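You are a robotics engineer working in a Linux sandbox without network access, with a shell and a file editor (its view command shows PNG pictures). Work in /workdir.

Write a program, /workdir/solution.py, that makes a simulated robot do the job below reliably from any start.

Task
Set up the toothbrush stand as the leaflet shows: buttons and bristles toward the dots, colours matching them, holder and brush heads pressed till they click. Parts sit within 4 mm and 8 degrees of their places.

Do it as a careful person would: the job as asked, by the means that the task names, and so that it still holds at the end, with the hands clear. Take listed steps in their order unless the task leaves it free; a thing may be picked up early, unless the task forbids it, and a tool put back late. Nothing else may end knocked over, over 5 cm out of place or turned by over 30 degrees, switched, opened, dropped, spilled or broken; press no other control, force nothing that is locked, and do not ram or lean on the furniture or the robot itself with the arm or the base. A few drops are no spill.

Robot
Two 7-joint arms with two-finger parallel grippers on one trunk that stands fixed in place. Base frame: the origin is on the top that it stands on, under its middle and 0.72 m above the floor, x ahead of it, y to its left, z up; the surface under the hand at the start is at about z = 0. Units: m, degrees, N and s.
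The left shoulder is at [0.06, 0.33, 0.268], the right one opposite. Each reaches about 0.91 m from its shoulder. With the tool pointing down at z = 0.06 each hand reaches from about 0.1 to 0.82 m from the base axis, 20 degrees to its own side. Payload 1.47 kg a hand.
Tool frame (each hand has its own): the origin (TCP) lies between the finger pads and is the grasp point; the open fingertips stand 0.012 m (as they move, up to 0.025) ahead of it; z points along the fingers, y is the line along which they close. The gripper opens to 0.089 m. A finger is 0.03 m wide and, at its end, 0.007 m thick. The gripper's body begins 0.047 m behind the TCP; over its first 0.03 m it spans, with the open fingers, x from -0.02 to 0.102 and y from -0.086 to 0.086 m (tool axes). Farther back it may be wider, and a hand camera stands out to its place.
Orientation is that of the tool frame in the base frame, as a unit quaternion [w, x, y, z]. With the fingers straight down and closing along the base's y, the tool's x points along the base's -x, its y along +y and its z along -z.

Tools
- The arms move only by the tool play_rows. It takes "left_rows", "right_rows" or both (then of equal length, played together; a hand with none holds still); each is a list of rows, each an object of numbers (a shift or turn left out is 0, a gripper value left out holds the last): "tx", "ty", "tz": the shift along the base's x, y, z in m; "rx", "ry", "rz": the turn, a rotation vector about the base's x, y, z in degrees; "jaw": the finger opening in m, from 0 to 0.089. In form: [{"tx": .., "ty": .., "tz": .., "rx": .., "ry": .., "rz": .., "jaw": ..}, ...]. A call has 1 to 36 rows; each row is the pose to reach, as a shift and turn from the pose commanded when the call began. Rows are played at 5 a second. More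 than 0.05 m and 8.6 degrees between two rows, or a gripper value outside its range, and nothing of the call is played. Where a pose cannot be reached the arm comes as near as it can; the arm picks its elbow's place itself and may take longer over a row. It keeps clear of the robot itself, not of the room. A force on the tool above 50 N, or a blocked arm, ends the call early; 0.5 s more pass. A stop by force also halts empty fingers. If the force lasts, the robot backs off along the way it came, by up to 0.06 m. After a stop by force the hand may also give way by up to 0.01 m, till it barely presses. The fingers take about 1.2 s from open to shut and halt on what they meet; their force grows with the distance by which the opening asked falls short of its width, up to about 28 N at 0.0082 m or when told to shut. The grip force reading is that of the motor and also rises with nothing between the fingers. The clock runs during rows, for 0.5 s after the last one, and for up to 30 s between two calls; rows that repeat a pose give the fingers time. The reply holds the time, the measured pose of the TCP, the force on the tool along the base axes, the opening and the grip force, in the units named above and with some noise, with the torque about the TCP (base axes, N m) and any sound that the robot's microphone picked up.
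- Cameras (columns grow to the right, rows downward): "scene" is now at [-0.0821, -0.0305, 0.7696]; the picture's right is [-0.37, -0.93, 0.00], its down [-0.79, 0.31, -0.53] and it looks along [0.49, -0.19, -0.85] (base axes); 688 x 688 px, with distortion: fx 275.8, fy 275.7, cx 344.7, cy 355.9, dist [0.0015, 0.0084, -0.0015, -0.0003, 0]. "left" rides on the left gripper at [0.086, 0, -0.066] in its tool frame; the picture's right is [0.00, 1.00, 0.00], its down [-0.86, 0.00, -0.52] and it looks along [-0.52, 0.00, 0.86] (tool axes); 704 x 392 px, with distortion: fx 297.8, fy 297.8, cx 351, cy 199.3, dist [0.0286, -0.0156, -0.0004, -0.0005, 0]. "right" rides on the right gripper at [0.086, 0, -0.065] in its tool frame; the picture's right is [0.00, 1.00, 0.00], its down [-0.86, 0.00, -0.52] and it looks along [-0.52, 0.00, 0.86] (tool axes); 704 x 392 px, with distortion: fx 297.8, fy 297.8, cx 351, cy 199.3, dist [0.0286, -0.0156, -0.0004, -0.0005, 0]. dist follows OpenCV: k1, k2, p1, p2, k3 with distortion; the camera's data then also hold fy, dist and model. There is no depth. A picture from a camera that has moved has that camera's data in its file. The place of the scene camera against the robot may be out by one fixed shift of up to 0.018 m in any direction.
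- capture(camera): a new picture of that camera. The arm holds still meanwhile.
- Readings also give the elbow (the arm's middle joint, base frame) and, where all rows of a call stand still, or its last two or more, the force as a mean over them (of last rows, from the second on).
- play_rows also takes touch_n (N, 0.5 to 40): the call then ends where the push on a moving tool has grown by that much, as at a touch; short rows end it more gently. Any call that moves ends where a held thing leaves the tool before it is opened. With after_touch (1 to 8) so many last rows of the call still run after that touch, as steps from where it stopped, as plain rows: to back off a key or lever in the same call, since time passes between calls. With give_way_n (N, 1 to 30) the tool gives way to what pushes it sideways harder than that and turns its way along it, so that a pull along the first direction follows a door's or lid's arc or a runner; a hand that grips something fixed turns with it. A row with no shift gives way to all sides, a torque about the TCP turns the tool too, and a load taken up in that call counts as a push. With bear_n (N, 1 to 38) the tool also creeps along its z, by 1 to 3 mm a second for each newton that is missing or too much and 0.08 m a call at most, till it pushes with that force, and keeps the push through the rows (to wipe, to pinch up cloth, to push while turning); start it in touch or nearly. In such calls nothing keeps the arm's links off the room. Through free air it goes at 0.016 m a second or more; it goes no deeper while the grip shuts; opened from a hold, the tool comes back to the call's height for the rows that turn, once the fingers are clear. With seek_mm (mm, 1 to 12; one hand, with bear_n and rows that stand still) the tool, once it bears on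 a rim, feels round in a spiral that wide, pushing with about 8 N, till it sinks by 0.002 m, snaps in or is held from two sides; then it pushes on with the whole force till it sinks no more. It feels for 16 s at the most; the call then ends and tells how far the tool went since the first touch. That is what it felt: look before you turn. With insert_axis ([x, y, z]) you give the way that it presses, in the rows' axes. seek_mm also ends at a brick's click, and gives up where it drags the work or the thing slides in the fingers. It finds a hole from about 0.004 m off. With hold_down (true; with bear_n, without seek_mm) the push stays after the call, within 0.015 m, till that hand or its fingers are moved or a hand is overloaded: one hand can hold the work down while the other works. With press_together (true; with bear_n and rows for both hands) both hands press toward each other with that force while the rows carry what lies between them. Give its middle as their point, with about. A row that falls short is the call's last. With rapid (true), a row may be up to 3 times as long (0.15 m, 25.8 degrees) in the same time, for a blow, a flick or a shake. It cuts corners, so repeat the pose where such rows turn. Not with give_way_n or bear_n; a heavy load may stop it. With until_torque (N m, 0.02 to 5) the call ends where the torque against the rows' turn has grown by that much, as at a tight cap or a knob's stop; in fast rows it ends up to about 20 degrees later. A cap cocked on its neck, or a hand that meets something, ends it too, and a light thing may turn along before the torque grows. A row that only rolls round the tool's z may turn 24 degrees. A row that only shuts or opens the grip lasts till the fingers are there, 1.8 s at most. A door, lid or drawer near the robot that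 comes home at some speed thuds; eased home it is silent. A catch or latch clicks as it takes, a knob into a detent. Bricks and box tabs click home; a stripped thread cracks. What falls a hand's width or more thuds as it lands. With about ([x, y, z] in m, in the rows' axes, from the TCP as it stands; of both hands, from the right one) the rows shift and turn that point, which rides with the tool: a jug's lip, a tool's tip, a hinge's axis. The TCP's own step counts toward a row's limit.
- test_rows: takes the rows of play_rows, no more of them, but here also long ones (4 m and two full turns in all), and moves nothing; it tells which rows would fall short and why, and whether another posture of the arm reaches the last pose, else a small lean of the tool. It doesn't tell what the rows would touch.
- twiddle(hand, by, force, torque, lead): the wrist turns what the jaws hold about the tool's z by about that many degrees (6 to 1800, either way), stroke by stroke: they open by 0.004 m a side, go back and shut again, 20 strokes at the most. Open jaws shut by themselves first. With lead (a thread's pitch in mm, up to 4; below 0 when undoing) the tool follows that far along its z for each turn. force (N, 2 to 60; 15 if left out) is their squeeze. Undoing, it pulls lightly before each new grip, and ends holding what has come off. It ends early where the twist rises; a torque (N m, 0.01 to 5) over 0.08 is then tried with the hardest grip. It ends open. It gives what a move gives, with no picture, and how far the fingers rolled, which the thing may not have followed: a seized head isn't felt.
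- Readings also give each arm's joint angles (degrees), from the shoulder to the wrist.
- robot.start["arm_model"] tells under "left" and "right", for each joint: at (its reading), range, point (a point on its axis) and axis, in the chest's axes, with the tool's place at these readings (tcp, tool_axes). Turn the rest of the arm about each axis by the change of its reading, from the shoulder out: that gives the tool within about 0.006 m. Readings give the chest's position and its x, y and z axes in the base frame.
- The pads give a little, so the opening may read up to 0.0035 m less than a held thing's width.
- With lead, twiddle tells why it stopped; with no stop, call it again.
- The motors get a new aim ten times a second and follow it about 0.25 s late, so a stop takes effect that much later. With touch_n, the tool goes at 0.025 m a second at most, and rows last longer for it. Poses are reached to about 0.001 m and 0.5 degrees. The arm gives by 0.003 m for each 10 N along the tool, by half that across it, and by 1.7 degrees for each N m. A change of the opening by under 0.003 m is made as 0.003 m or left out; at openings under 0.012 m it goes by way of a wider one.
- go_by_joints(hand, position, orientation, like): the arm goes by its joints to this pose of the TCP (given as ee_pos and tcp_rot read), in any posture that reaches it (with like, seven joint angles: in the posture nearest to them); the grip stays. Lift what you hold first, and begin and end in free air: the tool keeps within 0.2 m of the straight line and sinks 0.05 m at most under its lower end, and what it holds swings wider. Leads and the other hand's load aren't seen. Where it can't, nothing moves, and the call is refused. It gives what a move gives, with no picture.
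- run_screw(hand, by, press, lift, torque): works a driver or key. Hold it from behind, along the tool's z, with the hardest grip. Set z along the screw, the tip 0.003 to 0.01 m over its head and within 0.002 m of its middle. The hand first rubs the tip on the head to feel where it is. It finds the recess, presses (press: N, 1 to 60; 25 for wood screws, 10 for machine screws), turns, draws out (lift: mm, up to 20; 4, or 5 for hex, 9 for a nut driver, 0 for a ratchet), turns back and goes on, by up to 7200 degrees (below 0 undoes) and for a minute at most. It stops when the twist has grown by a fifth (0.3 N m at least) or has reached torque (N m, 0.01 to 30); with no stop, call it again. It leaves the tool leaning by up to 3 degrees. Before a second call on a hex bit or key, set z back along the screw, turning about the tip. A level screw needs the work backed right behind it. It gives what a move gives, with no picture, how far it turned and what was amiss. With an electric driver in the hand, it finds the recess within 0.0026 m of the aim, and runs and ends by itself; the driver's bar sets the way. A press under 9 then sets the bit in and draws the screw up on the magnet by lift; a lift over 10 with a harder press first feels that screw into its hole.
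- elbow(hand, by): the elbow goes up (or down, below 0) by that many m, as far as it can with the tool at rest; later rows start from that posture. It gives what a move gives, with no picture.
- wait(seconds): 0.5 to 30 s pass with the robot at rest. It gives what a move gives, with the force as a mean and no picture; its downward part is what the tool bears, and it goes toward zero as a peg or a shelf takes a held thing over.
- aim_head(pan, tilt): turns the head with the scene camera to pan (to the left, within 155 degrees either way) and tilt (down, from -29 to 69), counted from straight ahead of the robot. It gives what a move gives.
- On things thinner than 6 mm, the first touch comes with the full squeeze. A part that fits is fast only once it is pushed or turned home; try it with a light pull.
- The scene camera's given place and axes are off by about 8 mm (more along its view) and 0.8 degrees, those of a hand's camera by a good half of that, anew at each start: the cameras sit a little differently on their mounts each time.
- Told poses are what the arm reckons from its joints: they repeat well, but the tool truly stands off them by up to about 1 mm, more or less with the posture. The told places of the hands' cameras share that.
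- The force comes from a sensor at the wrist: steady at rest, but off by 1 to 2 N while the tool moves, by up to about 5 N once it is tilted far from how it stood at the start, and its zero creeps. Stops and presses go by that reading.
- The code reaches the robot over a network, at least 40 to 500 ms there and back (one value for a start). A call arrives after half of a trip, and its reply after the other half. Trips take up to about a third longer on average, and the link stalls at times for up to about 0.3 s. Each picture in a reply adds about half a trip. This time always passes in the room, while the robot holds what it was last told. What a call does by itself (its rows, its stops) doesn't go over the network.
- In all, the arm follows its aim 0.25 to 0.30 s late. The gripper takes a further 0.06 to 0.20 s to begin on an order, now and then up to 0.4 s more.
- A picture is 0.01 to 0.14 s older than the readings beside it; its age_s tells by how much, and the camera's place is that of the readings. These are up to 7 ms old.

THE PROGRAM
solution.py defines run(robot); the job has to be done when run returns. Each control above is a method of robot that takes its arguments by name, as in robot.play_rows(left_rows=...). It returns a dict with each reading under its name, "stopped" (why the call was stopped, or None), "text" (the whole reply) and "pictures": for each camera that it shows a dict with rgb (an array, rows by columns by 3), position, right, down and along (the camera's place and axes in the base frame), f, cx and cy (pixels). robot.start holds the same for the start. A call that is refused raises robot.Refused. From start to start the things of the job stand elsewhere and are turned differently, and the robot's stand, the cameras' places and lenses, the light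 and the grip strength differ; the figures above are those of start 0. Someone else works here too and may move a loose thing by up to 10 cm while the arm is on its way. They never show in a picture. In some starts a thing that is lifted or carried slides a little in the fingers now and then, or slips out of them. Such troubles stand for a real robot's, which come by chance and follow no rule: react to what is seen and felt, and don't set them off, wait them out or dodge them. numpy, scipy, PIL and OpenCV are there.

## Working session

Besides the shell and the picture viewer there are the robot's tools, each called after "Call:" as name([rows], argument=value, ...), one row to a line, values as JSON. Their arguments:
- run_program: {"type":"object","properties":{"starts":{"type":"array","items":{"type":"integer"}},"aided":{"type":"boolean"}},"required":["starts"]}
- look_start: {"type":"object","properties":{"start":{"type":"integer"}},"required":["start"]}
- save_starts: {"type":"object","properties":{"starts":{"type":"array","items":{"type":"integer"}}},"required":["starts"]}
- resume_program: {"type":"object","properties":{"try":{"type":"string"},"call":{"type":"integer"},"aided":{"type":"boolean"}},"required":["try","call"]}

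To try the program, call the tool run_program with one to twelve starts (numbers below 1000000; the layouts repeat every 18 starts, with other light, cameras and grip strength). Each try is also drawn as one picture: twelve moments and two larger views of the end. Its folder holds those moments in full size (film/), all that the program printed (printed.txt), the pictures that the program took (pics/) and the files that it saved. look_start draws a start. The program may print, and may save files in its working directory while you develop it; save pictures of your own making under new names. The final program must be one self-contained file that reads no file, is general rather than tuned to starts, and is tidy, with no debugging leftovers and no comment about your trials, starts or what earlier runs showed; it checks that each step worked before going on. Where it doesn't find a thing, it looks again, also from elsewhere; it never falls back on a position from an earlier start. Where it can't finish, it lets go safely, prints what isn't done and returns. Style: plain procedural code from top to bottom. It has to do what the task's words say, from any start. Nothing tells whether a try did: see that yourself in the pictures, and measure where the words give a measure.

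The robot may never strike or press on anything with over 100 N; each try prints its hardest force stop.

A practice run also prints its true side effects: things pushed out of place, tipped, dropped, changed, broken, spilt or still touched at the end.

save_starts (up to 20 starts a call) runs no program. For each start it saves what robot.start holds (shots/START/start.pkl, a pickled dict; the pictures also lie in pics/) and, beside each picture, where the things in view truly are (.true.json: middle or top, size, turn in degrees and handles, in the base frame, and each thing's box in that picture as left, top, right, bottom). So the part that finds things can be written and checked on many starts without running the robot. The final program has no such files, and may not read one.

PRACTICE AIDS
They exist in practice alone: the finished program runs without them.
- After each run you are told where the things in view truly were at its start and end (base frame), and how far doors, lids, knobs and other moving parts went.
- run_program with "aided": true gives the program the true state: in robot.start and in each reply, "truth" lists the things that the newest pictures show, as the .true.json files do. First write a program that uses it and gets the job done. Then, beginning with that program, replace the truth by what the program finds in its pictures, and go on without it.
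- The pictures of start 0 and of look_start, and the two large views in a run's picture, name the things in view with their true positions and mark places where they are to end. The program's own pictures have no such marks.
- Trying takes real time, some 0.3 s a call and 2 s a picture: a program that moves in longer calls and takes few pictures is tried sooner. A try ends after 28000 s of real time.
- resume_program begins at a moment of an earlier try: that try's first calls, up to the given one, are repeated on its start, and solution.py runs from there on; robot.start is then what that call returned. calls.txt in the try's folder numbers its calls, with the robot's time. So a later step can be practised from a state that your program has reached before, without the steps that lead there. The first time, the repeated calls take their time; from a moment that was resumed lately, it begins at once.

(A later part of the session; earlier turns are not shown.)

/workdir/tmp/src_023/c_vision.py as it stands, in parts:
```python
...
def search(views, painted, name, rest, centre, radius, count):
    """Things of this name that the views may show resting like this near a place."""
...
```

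```bash
cd /workdir; cat src/d_motion.py; cat dev/ed.py; cat tmp/t55.py; cat tmp/t42.py
```

```text
# ---------------------------------------------------------------- moving the arms

SIDE = {"left": 1, "right": -1}
SHOULDER = {hand: np.array([0.06, 0.33 * SIDE[hand], 0.268]) for hand in HANDS}
WIDE = 0.089
WRIST = 0.25            # from the TCP back to the wrist
REACH = 0.705           # from the shoulder to the wrist
UPPER_ARM, FOREARM, WRIST_LINK = 0.298, 0.351, 0.076


def other_hand(hand):
    return HANDS[1 - HANDS.index(hand)]


def hands_in_order():
    return [state.main, other_hand(state.main)]


def tool(yaw, tilt=0):
    """Fingers down and leaning by tilt toward yaw; the camera is on the other side."""
    return turn("z", yaw) @ turn("y", -tilt) @ np.diag([-1.0, 1.0, -1.0])


def reading(hand):
    w, x, y, z = state.reply[hand + "_tcp_rot"]
    return np.array(state.reply[hand + "_ee_pos"]), Rotation.from_quat([x, y, z, w]).as_matrix()


def opening(hand):
    return state.reply[hand + "_opening"]


def joints(hand):
    return list(state.reply[hand + "_joint angles"])


def wrist_offset(hand, pose):
    return pose[0] - WRIST * pose[1][:, 2] - SHOULDER[hand]


def to_polar(hand, pose):
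    """The wrist's radius and bearing from the shoulder, and the hand's twist against that bearing."""
    wrist = wrist_offset(hand, pose)
    return np.array([np.hypot(*wrist[:2]), heading(wrist), (heading(pose[1][:, 1]) - 90 - heading(wrist)) % 360])


def from_polar(hand, radius, bearing, twist, z, tilt=0):
    return np.r_[SHOULDER[hand][:2] + radius * turn("z", bearing)[:2, 0], z], tool(bearing + twist, tilt)


def station(hand, radius, outward, twist, z, tilt=0):
    """A polar pose that is mirrored for the two hands."""
    return from_polar(hand, radius, SIDE[hand] * outward, SIDE[hand] * twist, z, tilt)


def drawn_in(hand, pose):
    """The pose, brought nearer to the shoulder if the arm is too short for it."""
    wrist = wrist_offset(hand, pose)
    share = np.sqrt(REACH ** 2 - wrist[2] ** 2) / np.hypot(*wrist[:2])
    return shifted(pose, np.r_[wrist[:2], 0] * min(share - 1, 0))


def line(start, goal, step=0.045):
    """Poses along the straight way to a goal, at most a row apart."""
    shift, spin = goal[0] - start[0], Rotation.from_matrix(goal[1] @ start[1].T).as_rotvec()
    count = int(max(np.linalg.norm(shift) / step, np.degrees(np.linalg.norm(spin)) / 8.3)) + 1
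    return [(start[0] + shift * k / count, Rotation.from_rotvec(spin * k / count).as_matrix() @ start[1])
            for k in range(1, count + 1)]


def rows_for(hand, poses, jaw, longest_turn):
    """Rows for the poses, up to the one that is turned farther than this from the hand's aim."""
    position, axes = state.aim[hand]
    rows, spin = [], np.zeros(3)
    for p, r in poses[:36]:
        short = Rotation.from_matrix(r @ axes.T).as_rotvec(degrees=True)
        spin = min(short, short * (1 - 360 / (np.linalg.norm(short) + 1e-9)), key=lambda way: distance(way, spin))
        if np.linalg.norm(spin) > longest_turn:
            break
        rows.append(dict(zip(("tx", "ty", "tz", "rx", "ry", "rz"), np.r_[p - position, spin].tolist())))
    return rows if jaw is None else [dict(row, jaw=float(np.clip(jaw, 0, WIDE))) for row in rows]


def reachable(hand, poses, jaw):
    """Asks the robot whether the arm can go through these poses."""
    try:
        return "fall short" not in state.robot.test_rows(**{hand + "_rows": rows_for(hand, poses, jaw, 290)})["text"]
    except state.robot.Refused:
        return False


def arrive(hand, reply, goal):
    """Takes note of the reply to a move; gives whether the hand got to its goal."""
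    state.reply = reply
    state.heard += str(reply.get("heard", ""))
    position, axes = reading(hand)
    kept_axes = angle_between(axes, goal[1]) < 1.5
    there = not reply["stopped"] and kept_axes and distance(position, goal[0]) < 0.004
    state.aim[hand] = goal[0] if there else position, goal[1] if kept_axes else axes
    return there


def play(hand, poses, jaw=None, **options):
    """Plays one row for each pose; gives whether the hand arrived."""
    while poses:
        rows = rows_for(hand, poses, jaw, 170)
        try:
            reply = state.robot.play_rows(**{hand + "_rows": rows}, **options)
        except state.robot.Refused as refusal:
            raise Trouble("a move was refused: %s" % refusal) from None
        if not arrive(hand, reply, poses[len(rows) - 1]):
            return False
        poses = poses[len(rows):]
    return True


def move(hand, goal, step=0.045, **options):
    """Goes straight to a pose, by step a row, and comes to rest there."""
    return play(hand, line(state.aim[hand], goal, step) + [goal] * 2, **options)


def rise(hand, height, step=0.01):
    return move(hand, drawn_in(hand, shifted(state.aim[hand], UP * height)), step)


def set_jaw(hand, width):
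    play(hand, [state.aim[hand]] * 2, width)


def go_by_joints(hand, pose):
    """Goes to a pose nearby, in the posture that has the elbow at the top; gives whether the hand arrived."""
    like = joints(hand)
    like[0], like[2], like[4] = -SIDE[hand] * float(to_polar(hand, pose)[1]), 0, like[4] - like[2]
    x, y, z, w = Rotation.from_matrix(pose[1]).as_quat().tolist()
    try:
        reply = state.robot.go_by_joints(hand=hand, position=pose[0].tolist(), orientation=[w, x, y, z], like=like)
    except state.robot.Refused:
        return False
    return arrive(hand, reply, pose)


def look(hand):
    picture = state.robot.capture(camera=hand)["pictures"][hand]
    return new_view(hand, picture, reading(hand)[0], opening(hand))


# ---------------------------------------------------------------- keeping clear

def surface(shape):
    """Points all over the outside of a shape."""
    found = []
    for piece in solids(shape):
        size = np.ptp(piece.points, axis=0).max()
        step = np.clip(size / 35, 0.003, 0.012)
        shares = np.linspace(0, 1, int(size / step) + 2)
        weights = np.array([(a, b, 1 - a - b) for a in shares for b in shares if a + b < 1.001])
        points = (weights @ piece.points[ConvexHull(piece.points).simplices]).reshape(-1, 3)
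        found.append(points[np.unique((points / step).round() @ [1, 1e3, 1e6], return_index=True)[1]])
    return np.vstack(found)


SURFACES = {name: surface(shape) for name, shape in SHAPES.items()}
LENGTHS = {name: points[:, 2].max() for name, points in SURFACES.items()}
SURFACES["leaflet"] *= 1 + SURFACES["leaflet"][:, 2:].clip(0, 0.1) * [0.3, 0.8, 0.3]
BODY_BOXES = [(mm(-24, -56, -80), mm(24, 56, -47)), (mm(-42, -56, -170), mm(42, 56, -80)),
              (mm(66, -24, -100), mm(115, 24, -44)), (mm(30, -18, -145), mm(100, 18, -80)),
              (mm(-60, -60, -320), mm(60, 60, -170))]
HAND_CORNERS = np.vstack([box_corners(*box) for box in BODY_BOXES + finger_boxes(WIDE)])


def obstacles(*leave_out):
    return np.vstack([put(thing.pose, SURFACES[thing.name]) for thing in state.things if thing not in leave_out])


def hand_bulk(*openings):
    """A bulk is a list of frames in the tool's frame, each with its boxes."""
    return [(STANDING, np.array(BODY_BOXES + [box for width in openings for box in finger_boxes(width)]))]


def load_bulk(part, grip):
    return [(grip, np.array([(piece.points.min(0), piece.points.max(0)) for piece in solids(part.shape)]))]


def clearance(points, pose, bulk):
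    """The least distance (up to 5 cm) between the points and a bulk that rides with a pose."""
    least = 0.05
    for frame, boxes in bulk:
        local = put(invert(chain(pose, frame)), points)
        local = local[np.all((local > boxes.min((0, 1)) - least) & (local < boxes.max((0, 1)) + least), 1), None]
        gaps = np.maximum(np.maximum(boxes[:, 0] - local, local - boxes[:, 1]), 0)
        least = float(np.sqrt(np.sum(gaps ** 2, -1).min(initial=least ** 2)))
    return least


def lowest(pose, boxes):
    return pose[0][2] + (np.array(boxes) * pose[1][2]).min(1).sum(1).min()


def height_of(pose, bulk):
    return min(lowest(chain(pose, frame), boxes) for frame, boxes in bulk)


def arm_line(hand, pose):
    """Points along the upper arm and the forearm while the elbow stands up; the elbow is the fourth."""
    wrist = wrist_offset(hand, pose)
    outward = np.r_[wrist[:2], 0] / np.hypot(*wrist[:2])
    inward = pose[1][2, 2] * outward - (pose[1][:, 2] @ outward) * UP
    end = wrist + WRIST_LINK * inward / np.linalg.norm(inward)
    span = np.linalg.norm(end)
    slope = np.arctan2(end[2], end @ outward)
    slope += np.arccos(np.clip((UPPER_ARM ** 2 + span ** 2 - FOREARM ** 2) / (2 * UPPER_ARM * span), -1, 1))
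    elbow = UPPER_ARM * (np.cos(slope) * outward + np.sin(slope) * UP)
    return SHOULDER[hand] + np.vstack([np.linspace(0.4 * elbow, elbow, 4), np.linspace(elbow, end, 8)[1:]])


def forearm_room(arm):
    """The room between the lower end of the forearm and the table with the parts on it."""
    if arm[-1][2] > 0.275:
        return 0.05
    tops = np.array([thing.pose[0] + thing.pose[1][:, 2] * LENGTHS[thing.name] for thing in state.things if thing.kind in GRASPS])
    gaps = arm[-4:, None] - tops.reshape(-1, 3)
    gaps[..., 2] = gaps[..., 2].clip(0)
    return np.linalg.norm(gaps, axis=-1).min(initial=arm[-1][2] + 0.01) - 0.07


def arm_room(hand, pose):
    """The room that the arm has to spare toward the wall, the leaflet and the things under it."""
    if state.wall is None:
        return 0.05
    arm, leaflet, (normal, offset) = arm_line(hand, pose), named("leaflet")[0], state.wall
    sideways = abs(np.sin(np.radians(heading(arm[-1] - SHOULDER[hand]) - heading(normal))))
    farthest = max(arm[3] @ normal + 0.06 + 0.1 * sideways, arm[-1] @ normal + 0.08, (put(pose, HAND_CORNERS) @ normal).max())
    beside_leaflet = outside_by(leaflet.shape[1], put(invert(leaflet.pose), arm)).min() - 0.07
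    return min(offset - 0.015 - farthest, beside_leaflet, forearm_room(arm))


def elbow_at_risk(hand, pose):
    """Rows may swivel the elbow far to the side; tells whether it could then meet the wall."""
    if state.wall is None or state.wall[1] - SHOULDER[hand] @ state.wall[0] > UPPER_ARM + 0.075:
        return False
    arm = arm_line(hand, pose) - SHOULDER[hand]
    swivels = Rotation.from_rotvec(np.outer(np.linspace(-60, 60, 9), arm[-1] / np.linalg.norm(arm[-1])), degrees=True)
    return bool(((SHOULDER[hand] + swivels.apply(arm[3])) @ state.wall[0]).max() > state.wall[1] - 0.075)


def room_gauge(hand, start, bulk, leave_out):
    """A function that tells how much room a pose leaves round the arm and the bulk that it carries."""
    idle = put(reading(other_hand(hand)), SURFACES["hand"])
    points = np.vstack([obstacles(leave_out), idle[:len(idle) * (clearance(idle, start, bulk) > 0.015)]])
    return lambda pose: min(clearance(points, pose, bulk), arm_room(hand, pose), height_of(pose, bulk))


def routes(hand, start, goal, bulk, leave_out, twist=180):
    """Free ways up, round the shoulder and down again, the lowest first; twist tells how the wrist is wound."""
    room = room_gauge(hand, start, bulk, leave_out)

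    def climb(pose, level, least):
        for lift in (0.04, 1, 0):
            top = drawn_in(hand, shifted(pose, UP * min(lift, level[0][2] - pose[0][2])))
            if (all(room(between) >= least for between in line(pose, top, 0.02))
                    and all(room(between) > 0.012 for between in line(top, level, 0.02))):
                return [pose, top, level]
        return None

    ends, heights = np.array([to_polar(hand, start), to_polar(hand, goal)]), np.array([start[0][2], goal[0][2]])
    ends[0, 2] += 360 * round((twist - ends[0, 2]) / 360)
    floor = max(heights.min(), (0.05 if leave_out else 0.16) - height_of((np.zeros(3), tool(0)), bulk))
    for z in np.arange(floor, max(floor, 0.45) + 0.03, 0.04) if room(goal) >= 0.001 else []:
        for near, far in ((0.28, 0.7), (0.28, 0.3), (0.2, 0.2)):
            a, b = np.c_[np.clip(ends, (near, -170, 15), (far, 170, 345)), np.maximum(heights, z)]
            length = np.linalg.norm([b[0] - a[0], np.radians(b[1] - a[1]) * max(a[0], b[0]), b[3] - a[3]])
            count = int(max(length / 0.045, abs(sum(b[1:3] - a[1:3])) / 8.2)) + 2
            arc = [drawn_in(hand, from_polar(hand, *key)) for key in np.linspace(a, b, count)]
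            up = all(room(pose) > 0.025 for pose in arc) and climb(start, arc[0], min(room(start), 0))
            down = up and climb(goal, arc[-1], 0.001)
            if down:
                yield Record(up=up, arc=arc[1:], down=down[::-1], swing=abs(b[1] - a[1]))
                break


def outline(way, count):
    """The corners of a route, with at most so many poses along its arc."""
    return way.up[1:] + way.arc[:-1:len(way.arc) // count + 1] + way.down


def present_bulk(hand, jaw):
    return hand_bulk(opening(hand), jaw or opening(hand)) + (load_bulk(state.held, state.grip) if state.held else [])


def free_way(hand, goal, jaw, further=()):
    """A route from where the hand is that the robot says it can follow, and on through further poses."""
    ways = routes(hand, state.aim[hand], goal, present_bulk(hand, jaw), state.held, 180 + SIDE[hand] * joints(hand)[6])
    return next((way for way in islice(ways, 3) if reachable(hand, [*outline(way, 22), *further], jaw)), None)


def past_the_tumbler(hand, way, jaw):
    """Bends a route that would carry a part over the tumbler: what falls in there can't be taken out."""
    last = line(way.down[0], way.down[1])
    path = way.up[1:2] + line(way.up[1], way.up[2]) + way.arc + last
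    track = np.array([put(pose, state.grip[0]) for pose in path]) * [1, 1, 0]
    along = np.r_[0, np.linalg.norm(np.diff(track, axis=0), axis=1).cumsum()]
    room = room_gauge(hand, way.up[0], present_bulk(hand, jaw), state.held)
    for tumbler in [thing for thing in named("tumbler") if thing is not state.held]:
        gaps = tumbler.pose[0] * [1, 1, 0] - track
        k = np.linalg.norm(gaps, axis=1).argmin()
        if np.linalg.norm(gaps[k]) < 0.05 and 0.01 < along[k] < along[-1] - 0.01:
            across = 0.06 * turn("z", heading(track[k + 1] - track[k - 1]))[:, 1]
            shares = np.interp(along, [0, along[k], along[-1]], [0, 1, 0])
            for push in sorted([gaps[k] + across, gaps[k] - across], key=np.linalg.norm):
                poses = [shifted(pose, push * share) for pose, share in zip(path, shares)]
                bent = Record(up=way.up[:2], arc=poses[1:-len(last)], down=poses[-len(last) - 1:] + way.down[2:],
                              swing=way.swing)
                if (all(room(new) >= min(room(old), 0.02) for new, old in zip(poses, path))
                        and reachable(hand, outline(bent, 22), jaw)):
                    return bent
    return way


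def get_clear(hand):
    """If a hand is shut in, takes it a little way toward where there is more room; gives whether it did."""
    start = state.aim[hand]
    room = room_gauge(hand, start, present_bulk(hand, None), state.held)

    def can_rise(pose):
        higher = drawn_in(hand, shifted(pose, UP * 0.05))
        return room(higher) > 0.02 and reachable(hand, [pose, higher], None)

    if can_rise(start):
        return False
    goals = [shifted(start, turn("z", yaw) @ mm(70, 0, z)) for z in (0, 50) for yaw in range(0, 360, 30)]
    rooms = [[room(pose) for pose in line(start, goal, 0.01)] for goal in goals]
    for spare, goal in sorted(zip(rooms, goals), key=lambda way: -np.mean(way[0])):
        if min(spare) >= min(room(start), 0.003) and can_rise(goal):
            return move(hand, goal, 0.005, touch_n=5)
    return False


def follow(hand, poses, jaw):
    """Goes through poses by rows, but by the joints where rows would put the elbow at risk."""
    for at_risk, stretch in groupby(poses, lambda pose: elbow_at_risk(hand, pose)):
        stretch = list(stretch)
        if at_risk and not all(go_by_joints(hand, pose) for pose in stretch):
            return
        play(hand, stretch * (not at_risk) + stretch[-1:], jaw)
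        if state.reply["stopped"] or distance(reading(hand)[0], stretch[-1][0]) > 0.01:
            return


def travel(hand, goal, jaw=None):
    """Takes the hand, and what it holds, to a pose by a free way. Between its legs the elbow is brought up again."""
    way = free_way(hand, goal, jaw)
    if way is None and get_clear(hand):
        way = free_way(hand, goal, jaw)
    if way is None:
        raise Trouble("there is no free way for the %s hand" % hand)
    if state.held:
        way = past_the_tumbler(hand, way, jaw)
    length = len(way.arc) // int(way.swing / 40 + 1) + 1
    legs = [way.arc[k:k + length] for k in range(0, len(way.arc), length)] + [way.down[1:] + [goal] * 2]
    legs[0] = way.up[1:2] + way.up[1:] + legs[0]
    for leg in legs:
        follow(hand, [pose for a, b in zip([state.aim[hand]] + leg, leg) for pose in line(a, b, 0.049)], jaw)
        if leg is not legs[-1] and not state.reply["stopped"] and abs(joints(hand)[2]) > 7:
            go_by_joints(hand, state.aim[hand])
        if state.reply["stopped"] or distance(reading(hand)[0], leg[-1][0]) > 0.01:
            raise Trouble("the %s hand was stopped on its way" % hand)


def park(hand):
    """Takes an arm up and out of the other's way: the main one out along the wall, the other one drawn in."""
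    goals = [station(hand, 0.25, -10, 180, 0.42)]
    if state.wall and hand == state.main:
        goals.insert(0, station(hand, 0.5, (SIDE[hand] * heading(state.wall[0])) % 180 - 90, 180, 0.42))
    elif state.wall:
        goals.insert(0, station(hand, 0.2, 5, 320, 0.45))
    for goal in goals:
        if distance(state.aim[hand][0], goal[0]) < 0.01:
            return
        if free_way(hand, goal, None):
            return travel(hand, goal)
    raise Trouble("the %s arm can't get out of the way" % hand)


def use(hand):
    """Clears the field for one hand."""
    park(other_hand(hand))
    state.hand = hand
def sub(p,a,b,n=1):
    p='/workdir/src/'+p; s=open(p).read(); assert s.count(a)>=1,(p,a); open(p,'w').write(s.replace(a,b) if n==0 else s.replace(a,b,n))
def between(p,a,b,new):
    p='/workdir/src/'+p; s=open(p).read(); i=s.index(a); j=s.index(b,i) if b else len(s); open(p,'w').write(s[:i]+new+s[j:])
import sys; sys.path.insert(0,'dev')
from off import *
V=load('022_start93'); at_call(V,108)
c=named('red cover')[0]; print(ps(c.pose),state.wall,'leaflet',ps(named('leaflet')[0].pose))
S=seats_of(); things=[t for t in state.things if t.kind not in GRASPS]+[new_thing(s.name,seat_pose(s)) for s in S]
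points=np.vstack([put(t.pose,SURFACES[t.name]) for t in things])
for h in HANDS:
    for g in grasps_on(c,True):
        p=chain(c.pose,grasp_pose(c,g,UP)); k=pose_cost(h,points,p,g.width); k0=pose_cost(h,obstacles(c),p,g.width)
        if min(k,k0)<np.inf and g.doubt in(0,1): print(h,'rough' if g.doubt else '',pol(h,p),f'late {k:.1f} now {k0:.1f} span',round(np.linalg.norm(arm_line(h,p)[-1]-SHOULDER[h]),3),elbow_at_risk(h,p))
"""offline: all fallen/hard parts' states of a run, planner only"""
import sys,re; sys.path.insert(0,'tmp'); sys.path.insert(0,'dev')
import t36; from off import *
for run in sys.argv[1:]:
    V=load(run); seen=set()
    for l in open(f'runs/{run}/log.txt'):
        m=re.match(r'\[(\d+) \d+s\] RELAY\? ([a-z ]+) \[',l)
        if m and m[2] not in seen:
            seen.add(m[2]); k=int(m[1]); name=m[2]
            try: at_call(V,k)
            except ValueError: continue
            state.failed=[]
            for seat in seats_of():
                if seat.name==name and not seat.part and loose(name) and (seat.host.part): t36.solve(seat,f'{run[9:]}:{k}'); break
```

```bash
cd /workdir; cat src/e_find.py; cat src/a_head.py; cat dev/off.py
```

```text
# ---------------------------------------------------------------- finding the things

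FOUND = 0.45            # the share of its outline that a thing has to show
SURE = 0.58             # the share at which there is no need to look any further for it
WANTED = {"rack": 1, "holder": 1, "tumbler": 1, "tube": 1, "timer": 1, "handle": 4, "head": 4,
          **{colour + kind: 1 for colour in DOTS for kind in (" cover", " ring")}}
TABLE_DEPTH = 0.83
TABLE_GRID = level_grid((0.3, 0), 0.9, 0.015, 0)
MAIN_STATIONS = [(0.40, 25, -25, 0.34, -15), (0.50, 0, -25, 0.34, -15), (0.40, -35, -25, 0.34, -15),
                 (0.38, -65, -60, 0.34, -15), (0.38, -60, -150, 0.34, -15), (0.45, -25, -180, 0.34, -15),
                 (0.55, 5, -180, 0.34, -10), (0.45, 30, -200, 0.34, -10)]
OTHER_STATIONS = [(0.42, -65, -100, 0.36, -10), (0.45, -70, -30, 0.36, -10), (0.36, -60, -25, 0.36, 0)]
SPARE_STATIONS = [(0.35, 75, -30, 0.34, -10), (0.62, 45, -30, 0.32, -10), (0.64, 20, -90, 0.36, -10),
                  (0.62, -15, -90, 0.40, -15), (0.55, -40, -270, 0.38, -15), (0.33, 20, -180, 0.30, -10),
                  (0.22, -80, -60, 0.34, -10)]


def view_pose(point, yaw, tilt, gap):
    """The tool's pose from which its camera has a point in clear view below the fingers."""
    axes = tool(yaw, tilt)
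    return point - axes @ (gap * turn("y", -10) @ CAMERA[1][:, 2] + CAMERA[0]), axes


def views_from(hand, poses, most=99):
    """Pictures from those of the poses that the hand can get to."""
    views = []
    for pose in poses:
        try:
            if len(views) < most:
                use(hand)
                travel(hand, pose, WIDE)
                views.append(look(hand))
        except Trouble:
            continue
    return views


def views_round(point, most=3):
    """Pictures of a place from several sides, taken with the hand that is better placed for it."""
    views = []
    for hand in sorted(HANDS, key=lambda hand: abs(distance(point, SHOULDER[hand]) - 0.45) - 0.25 * (hand == state.main)):
        bearing = heading(point - SHOULDER[hand])
        poses = [view_pose(point, bearing + SIDE[hand] * twist, -15, 0.35) for twist in (290, 200, 110, 30, 155, 245)]
        if len(views) < 2:
            views += views_from(hand, [drawn_in(hand, pose) for pose in poses], most - len(views))
    return views


def table_views(hand, stations, higher=0):
    return views_from(hand, [shifted(station(hand, *key), UP * higher) for key in stations])


def table_middle():
    return np.array([0.3, 0.2 * SIDE[state.main], 0])


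def find_base(views):
    """Finds the base, as it shows to cameras whose true seats are not known yet."""
    trials = []
    for pose, _ in likely_spots(views, new_thing("base", STANDING), STANDING, table_middle(), 0.75, 3):
        for yaw in (0, 180):
            base = new_thing("base", (pose[0], turn("z", yaw) @ pose[1]))
            for view in best_views(views, base, 2):
                trials.append((fit([view], base, (20, 20, 10, 1, 1, 10), (16, 10, 6, 3, 2)), base.pose))
    support, pose = max(trials, key=lambda trial: trial[0], default=(0, None))
    if support > 0.7:
        state.things.append(new_thing("base", levelled(pose)))
        calibrate(views, named("base"), (14, 10, 6, 3, 2))


def find_leaflet(views):
    """The leaflet stands on a patch of its size where no view shows the table, with table beside it."""
    patch = Record(shape=[solid("no table", (0, 210, 96, 0), (2, 210, 96, 0))])
    flanks = np.array([[mm(-240, -50, 0), mm(240, -50, 0)]])
    trials = []
    for pose, _ in likely_spots(views, patch, STANDING, table_middle(), 0.75, 5):
        for yaw in (0, 180):
            leaflet = new_thing("leaflet", (pose[0], turn("z", yaw) @ pose[1]))
            support = fit(best_views(views, leaflet, 8), leaflet, (20, 20, 0, 0, 0, 10), (16, 10, 6, 3))
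            if support > 0.35 and colour_map(views, "table", put(leaflet.pose, flanks)).max() > 0.15:
                trials.append((support, leaflet))
    if trials:
        state.things.append(max(trials, key=lambda trial: trial[0])[1])


def find_wall(views):
    """The wall runs behind the leaflet, a table's depth from the front edge: gives its normal and its offset."""
    table = (colour_map(views, "table", TABLE_GRID) > 0.5).astype(np.uint8)
    spots = TABLE_GRID[cv2.morphologyEx(table, cv2.MORPH_OPEN, np.ones((5, 5), np.uint8)) > 0]
    position, axes = named("leaflet")[0].pose
    normals = [axes @ turn("z", yaw)[:, 1] for yaw in range(-25, 26)]
    normal = max(normals, key=lambda normal: np.sum(spots @ normal < (spots @ normal).min() + 0.04))
    offset = (spots @ normal).min() + TABLE_DEPTH
    return normal, float(np.clip(offset, position @ normal + 0.1, position @ normal + 0.4))


def missing():
    return [name for name, count in WANTED.items() if len(named(name)) < count]


def places_for(name, centre, radius, fallen):
    """The ways in which a thing may rest, each with the middle and the radius of where it may."""
    carriers = named("rack") * (name.split()[-1] in ("ring", "head"))
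    if fallen:
        carriers = named("rack") + named("base") + named("holder")
    floors = [(0, centre, radius)]
    floors += [(put(thing.pose, thing.shape[0].points)[:, 2].max(), thing.pose[0], 0.13) for thing in carriers]
    rests = [STANDING] + fallen_poses(name) * fallen
    return [(shifted(rest, UP * z), middle_at, within) for rest in rests for z, middle_at, within in floors]


def find_things(views, centre, radius, fallen, least):
    """Adds those of the missing things that the views show to the known ones, the surest first."""
    def sureness(thing):
        return -thing.support ** 2 * thing.match

    for name in missing():
        leaning = [(rest, centre, radius) for rest in leaning_poses(name)]
        for places in [places_for(name, centre, radius, fallen)] + [leaning] * fallen:
            if name not in missing():
                break
            painted, count = [without_known(view) for view in views], WANTED[name] - len(named(name)) + 3
            found = [thing for where in places for thing in search(views, painted, name, *where, count)]
            found += [propped(views, thing) for thing in sorted(found, key=sureness)[:5 * count * fallen] if thing.support < 0.8]
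            for thing in sorted(found, key=sureness):
                if name in missing() and thing.support > least and thing.match > 0.15 and not overlaps(thing):
                    state.things.append(thing)


def face_head(views, head):
    """Turns a standing head about its axis till its bristles show where they are; gives whether it had to."""
    before, trials = head.pose, []
    for yaw in range(0, 360, 30):
        head.pose = chain(before, (np.zeros(3), turn("z", yaw)))
        trials.append((fit(views, head, (2, 2, 0.2, 0, 0, 20), (5, 3, 2, 2), LEVEL), head.pose))
    support, pose = max(trials, key=lambda trial: trial[0])
    turned = support > trials[0][0] + 0.05 and angle_between(pose[1], before[1]) > 12
    head.pose = pose if turned else before
    return turned


def face_heads(views):
    """On their rack the heads stand in a row along one side, with the bristles toward its middle."""
    for head in [head for head in loose("head") if upright(head.pose)]:
        for rack in named("rack"):
            x, y, z = put(invert(rack.pose), head.pose[0])
            if abs(x) < 0.095 and abs(abs(y) - 0.03) < 0.004 and abs(z - 0.008) < 0.003:
                head.pose = head.pose[0], rack.pose[1] @ turn("z", 0 if y > 0 else 180)
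                break
        else:
            face_head(plain_views(views, head, 0.7), head)


def face_covers(views):
    """A standing cover has its open end up if its top shows dark."""
    for cover in [cover for colour in DOTS for cover in loose(colour + " cover") if abs(cover.pose[1][2, 2]) > 0.97]:
        top = middle(cover) + np.array([mm(x, y, 12.7) for x in (-2, 2) for y in (-2, 2)])
        lights = [np.mean((sample(view.rgb, project(view, top)[None])[0] / state.white[view.hand]).max(1))
                  for view in plain_views(views, cover, 0.9)]
        if lights and (np.median(lights) < 0.33) == upright(cover.pose):
            cover.pose = chain(cover.pose, (mm(0, 0, 25.4), UPSIDE_DOWN[0]))


def face_handles(views):
    """Turns round each loose handle whose dark button panel shows on its back rather than on its front."""
    for handle in loose("handle"):
        votes = 0
        for view, side in [(view, side) for view in views for side in (1, -1)]:
            eye = camera_pose(view)[0]
            points = put(handle.pose, np.array([mm(x, 12.1 * side, z) for z in (58, 64, 80, 92) for x in (-3, 3)]))
            facing = side * handle.pose[1][:, 1] @ (eye - points[2]) / distance(eye, points[2])
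            if facing > 0.15 and in_sight(view, handle, points).all():
                light = sample(view.rgb, project(view, points)[None])[0].sum(1) + 1.0
                votes += side * facing * np.clip(np.log(light[:6].mean() / light[6:].mean() / 0.68), -0.3, 0.3)
        if votes < 0:
            handle.pose = chain(handle.pose, (np.zeros(3), turn("z", 180)))


def plain_views(views, thing, share):
    """The best of the views that have this share of a thing in plain sight."""
    points = put(thing.pose, corners(thing))
    return [view for view in best_views(views, thing, 6) if in_sight(view, thing, points).mean() > share][:3]


def review(views):
    """Forgets the loose things that the views don't show where they were."""
    for thing in [thing for name in WANTED for thing in loose(name)]:
        near = plain_views(views, thing, 0.7)
        if len(near) > 1 and not refit(near, thing, (2, 2, 0, 0, 0, 1), 0.3):
            state.things.remove(thing)


def follow_base(views):
    """Brings the base's pose up to date, with all that is on it, also where it has been moved."""
    base = named("base")[0]
    near = best_views(views, base, 3)
    if not near or refit(near, base, (2, 2, 0, 0, 0, 1), FOUND):
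        return
    views, before, trials = views + views_round(base.pose[0]), base.pose, []
    for spot, _ in list(likely_spots(views, base, STANDING, before[0], 0.25, 4)):
        for yaw in (0, 180):
            place(base, (spot[0], turn("z", yaw) @ spot[1]))
            trials.append((fit(best_views(views, base, 3), base, (20, 20, 0, 0, 0, 10), (16, 10, 6, 3, 2)), base.pose))
    support, pose = max(trials, key=lambda trial: trial[0])
    place(base, pose if support > FOUND else before)


def account_for_things(views, point):
    """Checks the things against views of a place, and looks over the table for as long as any is missing."""
    review(views)
    find_things(views, point, 0.3, True, SURE)
    for hand, stations in ((state.main, MAIN_STATIONS), (other_hand(state.main), OTHER_STATIONS), (state.main, SPARE_STATIONS)):
        if missing():
            views = views + table_views(hand, stations)
            review(views)
            find_things(views, table_middle(), 0.75, True, SURE if stations is MAIN_STATIONS else FOUND)
    face_heads(views)
    face_covers(views)
    face_handles(views)
    state.bare |= colour_map(views, "table", TABLE_GRID) > 0.7


def look_again(point):
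    views = views_round(point * [1, 1, 0])
    follow_base(views)
    account_for_things(views, point)


def survey():
    """Looks over the table with both hands and finds everything on it."""
    views = []
    for higher in (0, 0.08):
        if not named("leaflet"):
            views += table_views(state.main, MAIN_STATIONS, higher)
        if not named("base"):
            find_base(views)
        if named("base") and not named("leaflet"):
            find_leaflet(views)
    if not named("leaflet"):
        raise Trouble("the base and its leaflet are not to be seen")
    state.wall = find_wall(views)
    views += table_views(other_hand(state.main), OTHER_STATIONS) + views_round(named("base")[0].pose[0], 4)
    calibrate(views, named("base"), (14, 10, 6, 3, 2))
    find_things(views, table_middle(), 0.75, False, FOUND)
    calibrate(views, [thing for thing in state.things if thing.kind in ("base", "rack", "holder", "handle")], (3, 2))
    account_for_things(views, table_middle())
"""Sets up the toothbrush stand: holder, tube, timer, tumbler, handles, rings, heads, covers.

Lengths are in metres (shapes are written in millimetres), angles in degrees.
A pose is a pair (position, rotation matrix) in the robot's base frame.
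"""
from itertools import groupby, islice

import cv2
import numpy as np
from scipy.spatial import ConvexHull, cKDTree
from scipy.spatial.transform import Rotation


class Record:
    """A bundle of named values."""

    def __init__(self, **values):
        self.__dict__.update(values)


class Trouble(Exception):
    """A step did not work out."""


HANDS = ("left", "right")
state = Record()

# ---------------------------------------------------------------- geometry

UP = np.array([0.0, 0.0, 1.0])
LEVEL = np.eye(3)
STANDING = (np.zeros(3), LEVEL)


def turn(axis, degrees):
    return Rotation.from_euler(axis, degrees, degrees=True).as_matrix()


def mm(*values):
    return np.array(values, float) / 1000


def put(pose, points):
    """Points given in the frame of a pose, in the frame that the pose is given in."""
    return points @ pose[1].T + pose[0]


def chain(a, b):
    return put(a, b[0]), a[1] @ b[1]


def invert(pose):
    return -pose[1].T @ pose[0], pose[1].T


def shifted(pose, shift):
    return pose[0] + shift, pose[1]


def nudged(pose, step):
    """The pose after a shift and a turn (radians) that are given in its own axes."""
    return chain(pose, (step[:3], Rotation.from_rotvec(step[3:]).as_matrix()))


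def angle_between(a, b):
    return np.degrees(Rotation.from_matrix(a @ b.T).magnitude())


def heading(vector):
    return np.degrees(np.arctan2(vector[1], vector[0]))


def upright(pose):
    return pose[1][2, 2] > 0.97


def levelled(pose):
    """The nearest pose that stands flat on the table."""
    return pose[0] * [1, 1, 0], turn("z", heading(pose[1][:, 0]))


def distance(a, b):
    return float(np.linalg.norm(a - b))

"""offline helpers: load src modules in one namespace, build views from recorded runs"""
import sys,glob,pickle,os
os.environ['OMP_NUM_THREADS']='1'
sys.path.insert(0,'/workdir/dev')
from data import shots,alltruth,RUNS
import numpy as np
for f in sorted(glob.glob('/workdir/src/*.py')): exec(compile(open(f).read(),f,'exec'))
if 'state' not in globals(): state=Record()

state.failed=[]
def reset():
    state.things=[]
    state.mount={h:CAMERA for h in('left','right')}; state.tables={h:[] for h in('left','right')}; state.white={h:np.full(3,200,np.float32) for h in('left','right')}
def oldviews(run):
    reset(); S=shots(run); V=[]
    for s in S:
        if s['cam']=='scene': continue
        v=new_view(s['cam'],s['pic'],s['r'][s['cam']+'_ee_pos'],s['r'][s['cam']+'_opening']); v.tag=s['tag']; V.append(v)
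    return V,alltruth(S)
def draw(view,items,scale=3,crop=True,pad=25,reach=2):
    im=cv2.resize(view.rgb[:,:,::-1],None,fx=scale,fy=scale,interpolation=cv2.INTER_CUBIC); allp=[]
    for thing in items:
        for piece,rim,spots,normals in outlines(view,thing,in_the_way(view,thing)):
            m,wt=find_edges(view,piece,spots,normals,reach); allp.append(spots)
            for s,n,d,k in zip(spots,normals,m,wt):
                cv2.circle(im,tuple(np.round((s+.5)*scale-.5).astype(int)),1,(0,255,0) if k>.5 and abs(d)<1 else (0,0,255),-1)
    if crop and allp:
        a=np.vstack(allp); lo=np.maximum(a.min(0)-pad,0)*scale; hi=(a.max(0)+pad)*scale
        im=im[int(lo[1]):int(hi[1]),int(lo[0]):int(hi[0])]
    return np.ascontiguousarray(im[::-1,::-1])
def pack(ims,out,width=1600):
    rows=[];cur=[];w=0
    for i in ims:
        i=i[:,:width]
        if w+i.shape[1]>width and cur: rows.append(cur);cur=[];w=0
        cur.append(i);w+=i.shape[1]+2
    rows.append(cur); H=sum(max(i.shape[0] for i in r)+2 for r in rows); M=np.zeros((H,width,3),np.uint8); y=0
    for r in rows:
        x=0
        for i in r: M[y:y+i.shape[0],x:x+i.shape[1]]=i; x+=i.shape[1]+2
        y+=max(i.shape[0] for i in r)+2
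    cv2.imwrite(out,M)
def tpose(t): return np.r_[t['centre'][:2],0.],turn('z',t['yaw'])
np.set_printoptions(precision=4,suppress=True,linewidth=200)
def fitparams(make,p0,obs,free=None,reaches=(5,3,2,2,1.5),sig=3.0):
    """make(params)-> list of (shape,pose) per obs group"""
    keys=[k for k in p0 if free is None or k in free]; p=dict(p0)
    for reach in reaches:
        J=[];M=[];Wt=[]
        base=make(p); pert=[make({**p,k:p[k]+0.1}) for k in keys]
        for g,views in enumerate(obs):
            shape,pose=base[g]; th=Record(shape=shape,pose=pose)
            for v in views:
                for piece,rim,spots,normals in outlines(v,th,in_the_way(v,th)):
                    m,wt=find_edges(v,piece,spots,normals,reach); i=[q is piece for q in shape].index(True)
                    sup=lambda sh,po:(project(v,put(po,sh[i].points))@normals.T).max(0)
                    s0=sup(shape,pose)
                    J.append(np.array([(sup(*q[g])-s0)/0.1 for q in pert]).T);M.append(m);Wt.append(wt)
        J,M,Wt=np.vstack(J),np.concatenate(M),np.concatenate(Wt)
        st=robust_step(J,M,Wt,np.full(len(keys),sig),np.array([p0[k]-p[k] for k in keys]),reach/2.5)
        for k,s in zip(keys,st): p[k]+=s
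    print({k:round(float(p[k]),2) for k in keys},'support',round(float(np.mean(Wt*(abs(M-J@st)<1))),2),'med',round(float(np.median(abs(M-J@st)[Wt>.5])),2))
    return p
def P(p,k=''): return np.array([p[k+'x']/1000,p[k+'y']/1000,p.get(k+'z',0)/1000]),turn('z',p.get(k+'yaw',0))
def TH(shape,pose): return Record(shape=shape,pose=pose)
def ray(v,px):
    d=np.array([(px[0]-v.cx)/v.fx,(px[1]-v.cy)/v.fy,1]); c=camera_pose(v); return c[0],c[1]@d/np.linalg.norm(d)
def triang(rays):
    A=sum(np.eye(3)-np.outer(d,d) for o,d in rays); b=sum((np.eye(3)-np.outer(d,d))@o for o,d in rays); return np.linalg.solve(A,b)
def hulls(v,things,scale=1):
    im=cv2.resize(v.rgb[:,:,::-1],None,fx=scale,fy=scale)
    for t in things:
        for pc in solids(t.shape):
            P3=put(t.pose,pc.points); loc=put(invert(camera_pose(v)),P3)
            if (loc[:,2]>.02).all(): cv2.polylines(im,[cv2.convexHull((project(v,P3)*scale).astype(np.int32))],True,(0,255,0),1)
            else:
                for q in project(v,P3[loc[:,2]>.02])*scale: cv2.circle(im,(int(q[0]),int(q[1])),1,(0,0,255),-1)
    return np.ascontiguousarray(im[::-1,::-1])

def load(run):
    """views of a logged run; each has .snap (state before it was used) and .truth"""
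    d=f'/workdir/runs/{run}'; V=[]; f=open(d+'/views.pkl','rb')
    fs=sorted(glob.glob(d+'/pics/*.png'),key=lambda x:int(os.path.basename(x).split('_')[0])); fs=[x for x in fs if not os.path.basename(x).startswith('000_')]
    while True:
        try: v,s,t=pickle.load(f)
        except EOFError: break
        v=Record(**v); v.snap=s; v.truth=t; V.append(v)
    assert len(fs)>=len(V),(len(fs),len(V))
    reset(); state.mount=dict(V[-1].snap['mount']); state.white=dict(V[-1].snap['white']); state.main=V[-1].snap['main']
    for v,x in zip(V,fs):
        assert x.endswith(v.hand+'.png'); v.file=x; v.rgb=cv2.imread(x)[:,:,::-1].copy(); mask_fingers(v)
    return V
def restore(s):
    state.things=[Record(**dict(t,shape=SHAPES[t['name']])) for t in s['things']]
    for t in state.things: t.host=None if getattr(t,'host',None) is None else state.things[t.host]; t.tried=[]
    state.mount=dict(s['mount']); state.white=dict(s['white']); state.main=s['main']; state.grip=s['grip']; state.wall=s.get('wall')
    state.held=None if s['held'] is None else state.things[s['held']]
def truths(V):
    T=[]
    for v in V:
        t=v.truth or []
        for x in (t['things'] if isinstance(t,dict) else t):
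            if not any(y['name']==x['name'] and np.linalg.norm(np.subtract(y['centre'],x['centre']))<0.005 for y in T): T.append(x)
    return T
def ps(p): return f"{np.round(p[0]*1000,1)} y{heading(p[1][:,0]):.1f} t{np.degrees(np.arccos(min(1,abs(p[1][2,2])))):.1f}"
def stub(V):
    """planner without a robot"""
    g=globals(); g['reachable']=lambda *a:True; g['use']=lambda h:None
    state.aim={h:station(h,.35,0,180,.4) for h in HANDS}; g['reading']=lambda h:station(h,.2,5,320,.45); state.wall=find_wall(V[:8])
    state.reply={h+'_opening':.05 for h in HANDS}; state.reply.update({h+'_joint angles':[0]*7 for h in HANDS})
    state.bare=np.zeros(TABLE_GRID.shape[:2],bool); state.bare|=colour_map(V[:15],'table',TABLE_GRID)>.7
def seats_of():
    """the leaflet's seats with the parts that stand in them"""
    S=[s for step in leaflet_steps() for s in step]
    for s in S:
        if s.host.part:
            for t in named(s.name):
                if t.host is s.host.part and distance(t.pose[0],seat_pose(s)[0])<.01: s.part=t
    return S
def pol(h,p):
    o=p[0]-SHOULDER[h]; a,_,u=turn('z',90-heading(p[1][:,1]))@p[1][:,2]
    return np.array([np.hypot(*o[:2])*100,heading(o),p[0][2]*100,to_polar(h,p)[2],heading((-u,a))]).round().astype(int)
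def pl(r): return r and f"{r.hand} cost{r.cost:.1f} w{r.width*1000:.0f} {'rough' if r.rough else ''} pick{pol(r.hand,r.pick)} place{pol(r.hand,r.place)} goal {ps(r.goal)}"
def why(part):
    print(part.name,ps(part.pose),'in leaflet frame',(put(invert(named('leaflet')[0].pose),part.pose[0])*1000).round())
    for g in grasps_on(part):
        pose=grasp_pose(part,g,UP); pick=chain(part.pose,pose); bulk=hand_bulk(g.width+PLAY); worst=(1,'',0)
        for t in state.things:
            if t is part or distance(t.pose[0],pick[0])>.45: continue
            P=put(t.pose,SURFACES[t.name]); P=P[P[:,2]>lowest(pick,bulk[0][1])-.0005]
            for lift in np.arange(0,.26,.025): worst=min(worst,(round(clearance(P,shifted(pick,UP*lift),bulk),4),t.name,round(lift,3)))
        print(f"  w{g.width*1000:.0f} yaw{heading(pick[1][:,1])-90:.0f} tilt{pol('left',pick)[4]} self{clearance(SURFACES[part.name], pose, hand_bulk(g.width + 0.004))*1000:.1f}",[round(float(strain(h,pick)),1) for h in HANDS],*worst)
def at_call(V,k):
    """state just after the looks before call k"""
    i=[v.id>k for v in V].index(True); restore(V[i].snap); w=state.wall
    stub(V); state.wall=w or state.wall
    state.bare=np.unpackbits(V[i].snap['bare'])[:TABLE_GRID[...,0].size].reshape(TABLE_GRID.shape[:2])>0
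    state.aim[state.main]=V[i-1].tool if V[i-1].hand==state.main else state.aim[state.main]
    globals()['reading']=lambda h:station(h,.2,5,320,.45) if h!=state.main else station(h,.5,45,180,.42)
def who(hand,pose,bulk,skip=None):
    r=[(round(clearance(put(t.pose,SURFACES[t.name]),pose,bulk)*1000),t.name) for t in state.things if t is not skip]
    r+=[(round(clearance(put(reading(other_hand(hand)),SURFACES['hand']),pose,bulk)*1000),'hand'),(round(arm_room(hand,pose)*1000),'arm')]
    return min(r)
```

```bash
cd /workdir; cat dev/wrap.py | head -120; cat tmp/t36.py; ls runs | awk -F_ '{print $1}' | uniq -c | tail -12; grep -h -E "TAKE (holder|head)" runs/02[012]_*/log.txt | head -5
```

```text
# ======== development logging (never part of the final file) ========
import pickle as _pk, time as _tm, traceback as _tb, copy as _cp, os as _os
np.set_printoptions(precision=1,suppress=True,linewidth=200)
_LOG=open('log.txt','w'); _D=Record(calls=0,n=0,quiet=0,t=0)
def log(*a): print(f"[{_D.calls} {_D.t:.0f}s]",*a,file=_LOG,flush=True)
def _ps(p):
    z=p[1][:,2]; return f"{p[0]*1000} y{heading(p[1][:,0]):.1f} t{np.degrees(np.arccos(min(1,abs(z[2])))):.1f}"
def _delta(a,b,axes): return f"d{(b[0]-a[0])@axes*1000} r{Rotation.from_matrix(b[1]@a[1].T).as_rotvec(degrees=True)@axes}"
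class _Robot:
    def __init__(s,r): s._r=r; s.start=r.start; s.Refused=r.Refused
    def __getattr__(s,name):
        def call(**k):
            _D.calls+=1
            try: r=getattr(s._r,name)(**k)
            except s.Refused as e: log('REFUSED',name,e); raise
            _D.t=r.get('time_s',_D.t)
            if name=='test_rows':
                if 'fall short' in r['text']: log('  test',r['text'][r['text'].find('('):][:150])
            elif name=='capture': _D.truth=r.get('truth')
            else:
                h='left' if 'left_rows' in k or k.get('hand')=='left' else 'right'; rows=k.get(h+'_rows',[{}])
                extra={q:v for q,v in r.items() if not q.startswith(('hardest press','stops so far','left_','right_','chest','head pan','left joints','right joints','stopped in')) and q not in('stopped','text','time_s','pictures','truth')}
                log(f"  {h[0]} n{len(rows)}",'JOINTS' if name=='go_by_joints' else {q:v for q,v in k.items() if 'rows' not in q} or '',np.array(r[h+'_ee_pos'])*1000,'F',r[h+'_ft_force'],f"jaw {r[h+'_opening']*1000:.1f}/{r[h+'_finger_force']}",np.round(r[h+'_joint angles']).astype(int) if 'touch_n' not in k and (len(rows)>3 or name!='play_rows') else '',(r['stopped'] or '').replace('the commanded pose now lies on the row\'s line, as far along as the tool got','').replace('the force on the tool changed by as much as was asked','touch'),extra or '')
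            return r
        return call
def _snap():
    return dict(things=[dict(t.__dict__,shape=None,seat=None,host=state.things.index(t.host) if t.host in state.things else None) for t in state.things],mount=dict(state.mount),white=dict(state.white),main=state.main,bare=np.packbits(state.bare),wall=state.wall,grip=state.grip,held=None if state.held is None else state.things.index(state.held))
_look=look
def look(hand):
    v=_look(hand); v.id=_D.calls
    with open('views.pkl','ab') as f: _pk.dump((dict(v.__dict__,rgb=None,free=None),_snap(),_D.truth),f)
    log('  look',hand); return v
_fit=fit
def fit(views,thing,slack,reaches=(6,3,2),axes=None):
    a=thing.pose; s=_fit(views,thing,slack,reaches,axes)
    if views and not _D.quiet: log(f"    fit {thing.name} s{s:.2f}",_delta(a,thing.pose,views[0].tool[1]),'at',_ps(thing.pose))
    return s
def _wrap(name,before=None,after=None,quiet=0):
    if name not in globals(): return
    f=globals()[name]
    def g(*a,**k):
        if before: before(*a,**k)
        _D.quiet+=quiet; t=_tm.process_time()
        try: r=f(*a,**k)
        except Trouble as e:
            if not getattr(e,'said',0): e.said=1; log('TROUBLE in',name,':',e)
            raise
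        finally: _D.quiet-=quiet
        _D.cpu=_tm.process_time()-t
        if after: after(r,*a,**k)
        return r
    globals()[name]=g
_wrap("find_base",quiet=1); _wrap("find_leaflet",quiet=1)
_search=search
def search(*a):
    _D.quiet+=1; r=list(_search(*a)); _D.quiet-=1; return r
_wrap('propped',quiet=1)
_wrap('survey',after=lambda r:[log('  have',t.name,_ps(t.pose)) for t in state.things[3:]]+[log('mount',*[state.mount[h][0]*1000 for h in HANDS])])
def _pol(h,p):
    o=p[0]-SHOULDER[h]; a,_,u=turn('z',90-heading(p[1][:,1]))@p[1][:,2]
    return np.array([np.hypot(*o[:2])*100,heading(o),p[0][2]*100,to_polar(h,p)[2],heading((-u,a))]).round().astype(int)
_wrap('first_that_works',after=lambda r,plans,*a:log('PLAN',plans and plans[0].part.name,len(plans),r and f"{r.hand} w{r.width*1000:.0f} cost{r.cost:.1f} {'rough ' if r.rough else ''}pick{_pol(r.hand,r.pick)} place{_pol(r.hand,r.place)}"))
_wrap('hemmed_in',after=lambda r,s:r and log('HEMMED',[t.name for t in r],round(_D.cpu))); _wrap('travel'); _wrap('take',before=lambda p,*a:log('TAKE',p.part.name,_ps(p.part.pose))); _wrap('insert',before=lambda p,*a:log('INSERT',p.part.name),after=lambda r,p,*a:log('SET',p.part.name,_ps(chain(invert(named('base')[0].pose),p.part.pose))))
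_wrap('line_up',before=lambda h,g,*a:log('  goal',g[0]*1000),after=lambda r,h,g,*a:log('  lined',_delta(g,reading(h),g[1])))
_wrap('lower',after=lambda r,h,g,f:log(f'  LOWER {f}N left {r*1000:.1f} side',(reading(h)[0]-g[0])[:2]*1000,state.heard))
_wrap('see_grip',quiet=1,before=lambda v:setattr(_D,'g',state.grip),after=lambda r,v:log('  GRIP',state.held.name,_delta(_D.g,state.grip,LEVEL),f's{_fit([v],state.held,(0,)*6,(2,)):.2f}'))
_wrap('inspect',before=lambda s:log('INSPECT'),after=lambda r,s:log('INSPECTED unseen',[x.name for x in s if x.part and not x.seen],'missing',missing()))
_wrap('find_wall',after=lambda r,v:log('WALL',round(heading(r[0])),[round((r[1]-r[0]@SHOULDER[h])*1000) for h in HANDS]))
_wrap('let_go',before=lambda:log('RECOVER')); _wrap('set_down',before=lambda h,g:log('SETDOWN',state.held.name,_ps(g))); _wrap('relay_plan',before=lambda p,*a:log('RELAY?',p[0].name,*[_ps(x.pose) for x in p]),after=lambda r,*a:log('  cpu',round(_D.cpu))); _wrap('look_again',after=lambda r,p:log('LOOKED missing',missing()))
_wrap('get_clear',after=lambda r,h:r and log('GOTCLEAR')); _wrap('face_head',quiet=1,after=lambda r,v,h:r and log('FACED head',len(v),_ps(h.pose)))
_wrap('review',quiet=1,after=lambda r,v:log('  review: missing',missing()))
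_wrap('find_things',before=lambda *a:setattr(_D,'n',len(state.things)),after=lambda r,*a:(len(state.things)>_D.n or missing()) and log('  FOUND',*[f"{t.name} s{t.support:.2f} m{t.match:.2f} {_ps(t.pose)} up{t.pose[1][2,2]:.2f};" for t in state.things[_D.n:][:4]],'missing',missing(),f'cpu{_D.cpu:.0f}'))
_run=run
def run(robot):
    try: _run(_Robot(robot))
    except Exception: log(_tb.format_exc()); print(_tb.format_exc()[-300:])
    log('END')
_build=build
def build(steps):
    try: _build(steps)
    except Exception: log(_tb.format_exc()); raise
"""offline: from recorded drop states, let the planner bring the loose parts of the step to their seats"""
import sys,time; sys.path.insert(0,'dev')
from off import *
def solve(seat,label):
    t=time.time(); out=[]; ok=False; moves=0
    for k in range(6):
        parts=loose(seat.name); r=direct_plan(seat,7 if moves==0 else np.inf)
        if r: ok=True; out.append(f'direct {r.hand[0]} {r.cost:.0f}'); r.part.pose=seat_pose(seat); seat.part=r.part; r.part.host=seat.host.part; break
        moves+=1; r=helping_plan(seat,moves>1)
        if r: out.append(f"{r.hand[0]}{'' if r.part in parts else ' '+r.part.name} {r.cost:.0f} w{r.width*1000:.0f} {pol(r.hand,r.pick)[[0,1,3,4]]}>{pol(r.hand,r.place)[[0,1,3,4]]}{'S' if upright(r.goal) else 'L'}"); r.part.pose=r.goal; r.part.host=None
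        elif moves>1: break
    print(label,'OK ' if ok else 'BAD',seat.name,' | '.join(out).replace('  ',' ').replace('[ ','['),f'{time.time()-t:.0f}s',flush=True)
if __name__=='__main__':
  for a in sys.argv[1:]:
    s,k,name=a.split(':'); name=name.replace('_',' '); V=load(os.environ.get('R','018')+'_start'+s); k=int(k); at_call(V,k)
    if os.environ.get('REFIND'):
        W=[v for v in V if v.id<=k][-3:]; state.things=[t for t in state.things if t not in loose(name)]
        find_things(W,W[0].tool[0]*[1,1,0],.45,True,SURE)
    for seat in seats_of():
        if seat.name==name and not seat.part and loose(name): solve(seat,a)
      2 013
      4 014
      7 015
      1 016
      6 017
     12 018
     12 019
     12 020
     12 021
     12 022
     12 023
      1 024
[99 135s] TAKE holder [105.9 142.1  -0. ] y-117.1 t0.0
[679 1110s] TAKE head [527.9 356.3   8. ] y-134.3 t0.0
[704 1154s] TAKE head [566.7 396.3   8. ] y-134.3 t0.0
[730 1199s] TAKE head [605.9 436.4   8. ] y-134.3 t0.0
[756 1243s] TAKE head [645.4 476.8   8. ] y-134.3 t0.0
```

```bash
cd /workdir; cat > tmp/t56.py <<'E'
import glob,re,collections
for kind in ('holder','head'):
    C=collections.Counter()
    for f in sorted(glob.glob('runs/0[12]*_start*/log.txt')):
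        if f[5:8]<'017': continue
        last=None
        L=open(f).read().split('\n')
        for i,l in enumerate(L):
            m=re.search(r'PLAN (\w+) \d+ (\w+) w\d+ cost([\d.]+) (rough )?pick\[(.*?)\] place\[(.*?)\]',l)
            if m: last=m
            if f'INSERT {kind}' in l and last:
                tilt=int(last[6].split()[4]); res=[]
                for l2 in L[i+1:]:
                    m2=re.search(r'LOWER (\d+)N left (\S+)',l2)
                    if m2 and int(m2[1])>15: res.append(m2[1]+('s' if 'snap' in l2 else ''))
                    if 'SET ' in l2 or 'TROUBLE' in l2: break
                C[(tilt,' '.join(res))]+=1
    print(kind,sorted(C.items()))
E
python tmp/t56.py; cat runs/023_start116/printed.txt
```

```text
holder [((-24, '22s'), 3), ((-12, ''), 1), ((-12, '22s'), 10), ((0, ''), 6), ((0, '22s'), 22), ((12, ''), 4), ((12, '22s'), 10), ((24, ''), 3), ((24, '22s'), 14), ((30, ''), 1), ((30, '22s'), 2)]
head [((-24, ''), 1), ((-24, '22s'), 1), ((-12, ''), 1), ((-12, '22s'), 21), ((0, ''), 24), ((0, '22s'), 172), ((12, ''), 2), ((12, '22s'), 12), ((24, '22s'), 1), ((30, '22s'), 1), ((36, '22s'), 1)]
the holder is not where it was
the holder doesn't click
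Not done: yellow ring
```

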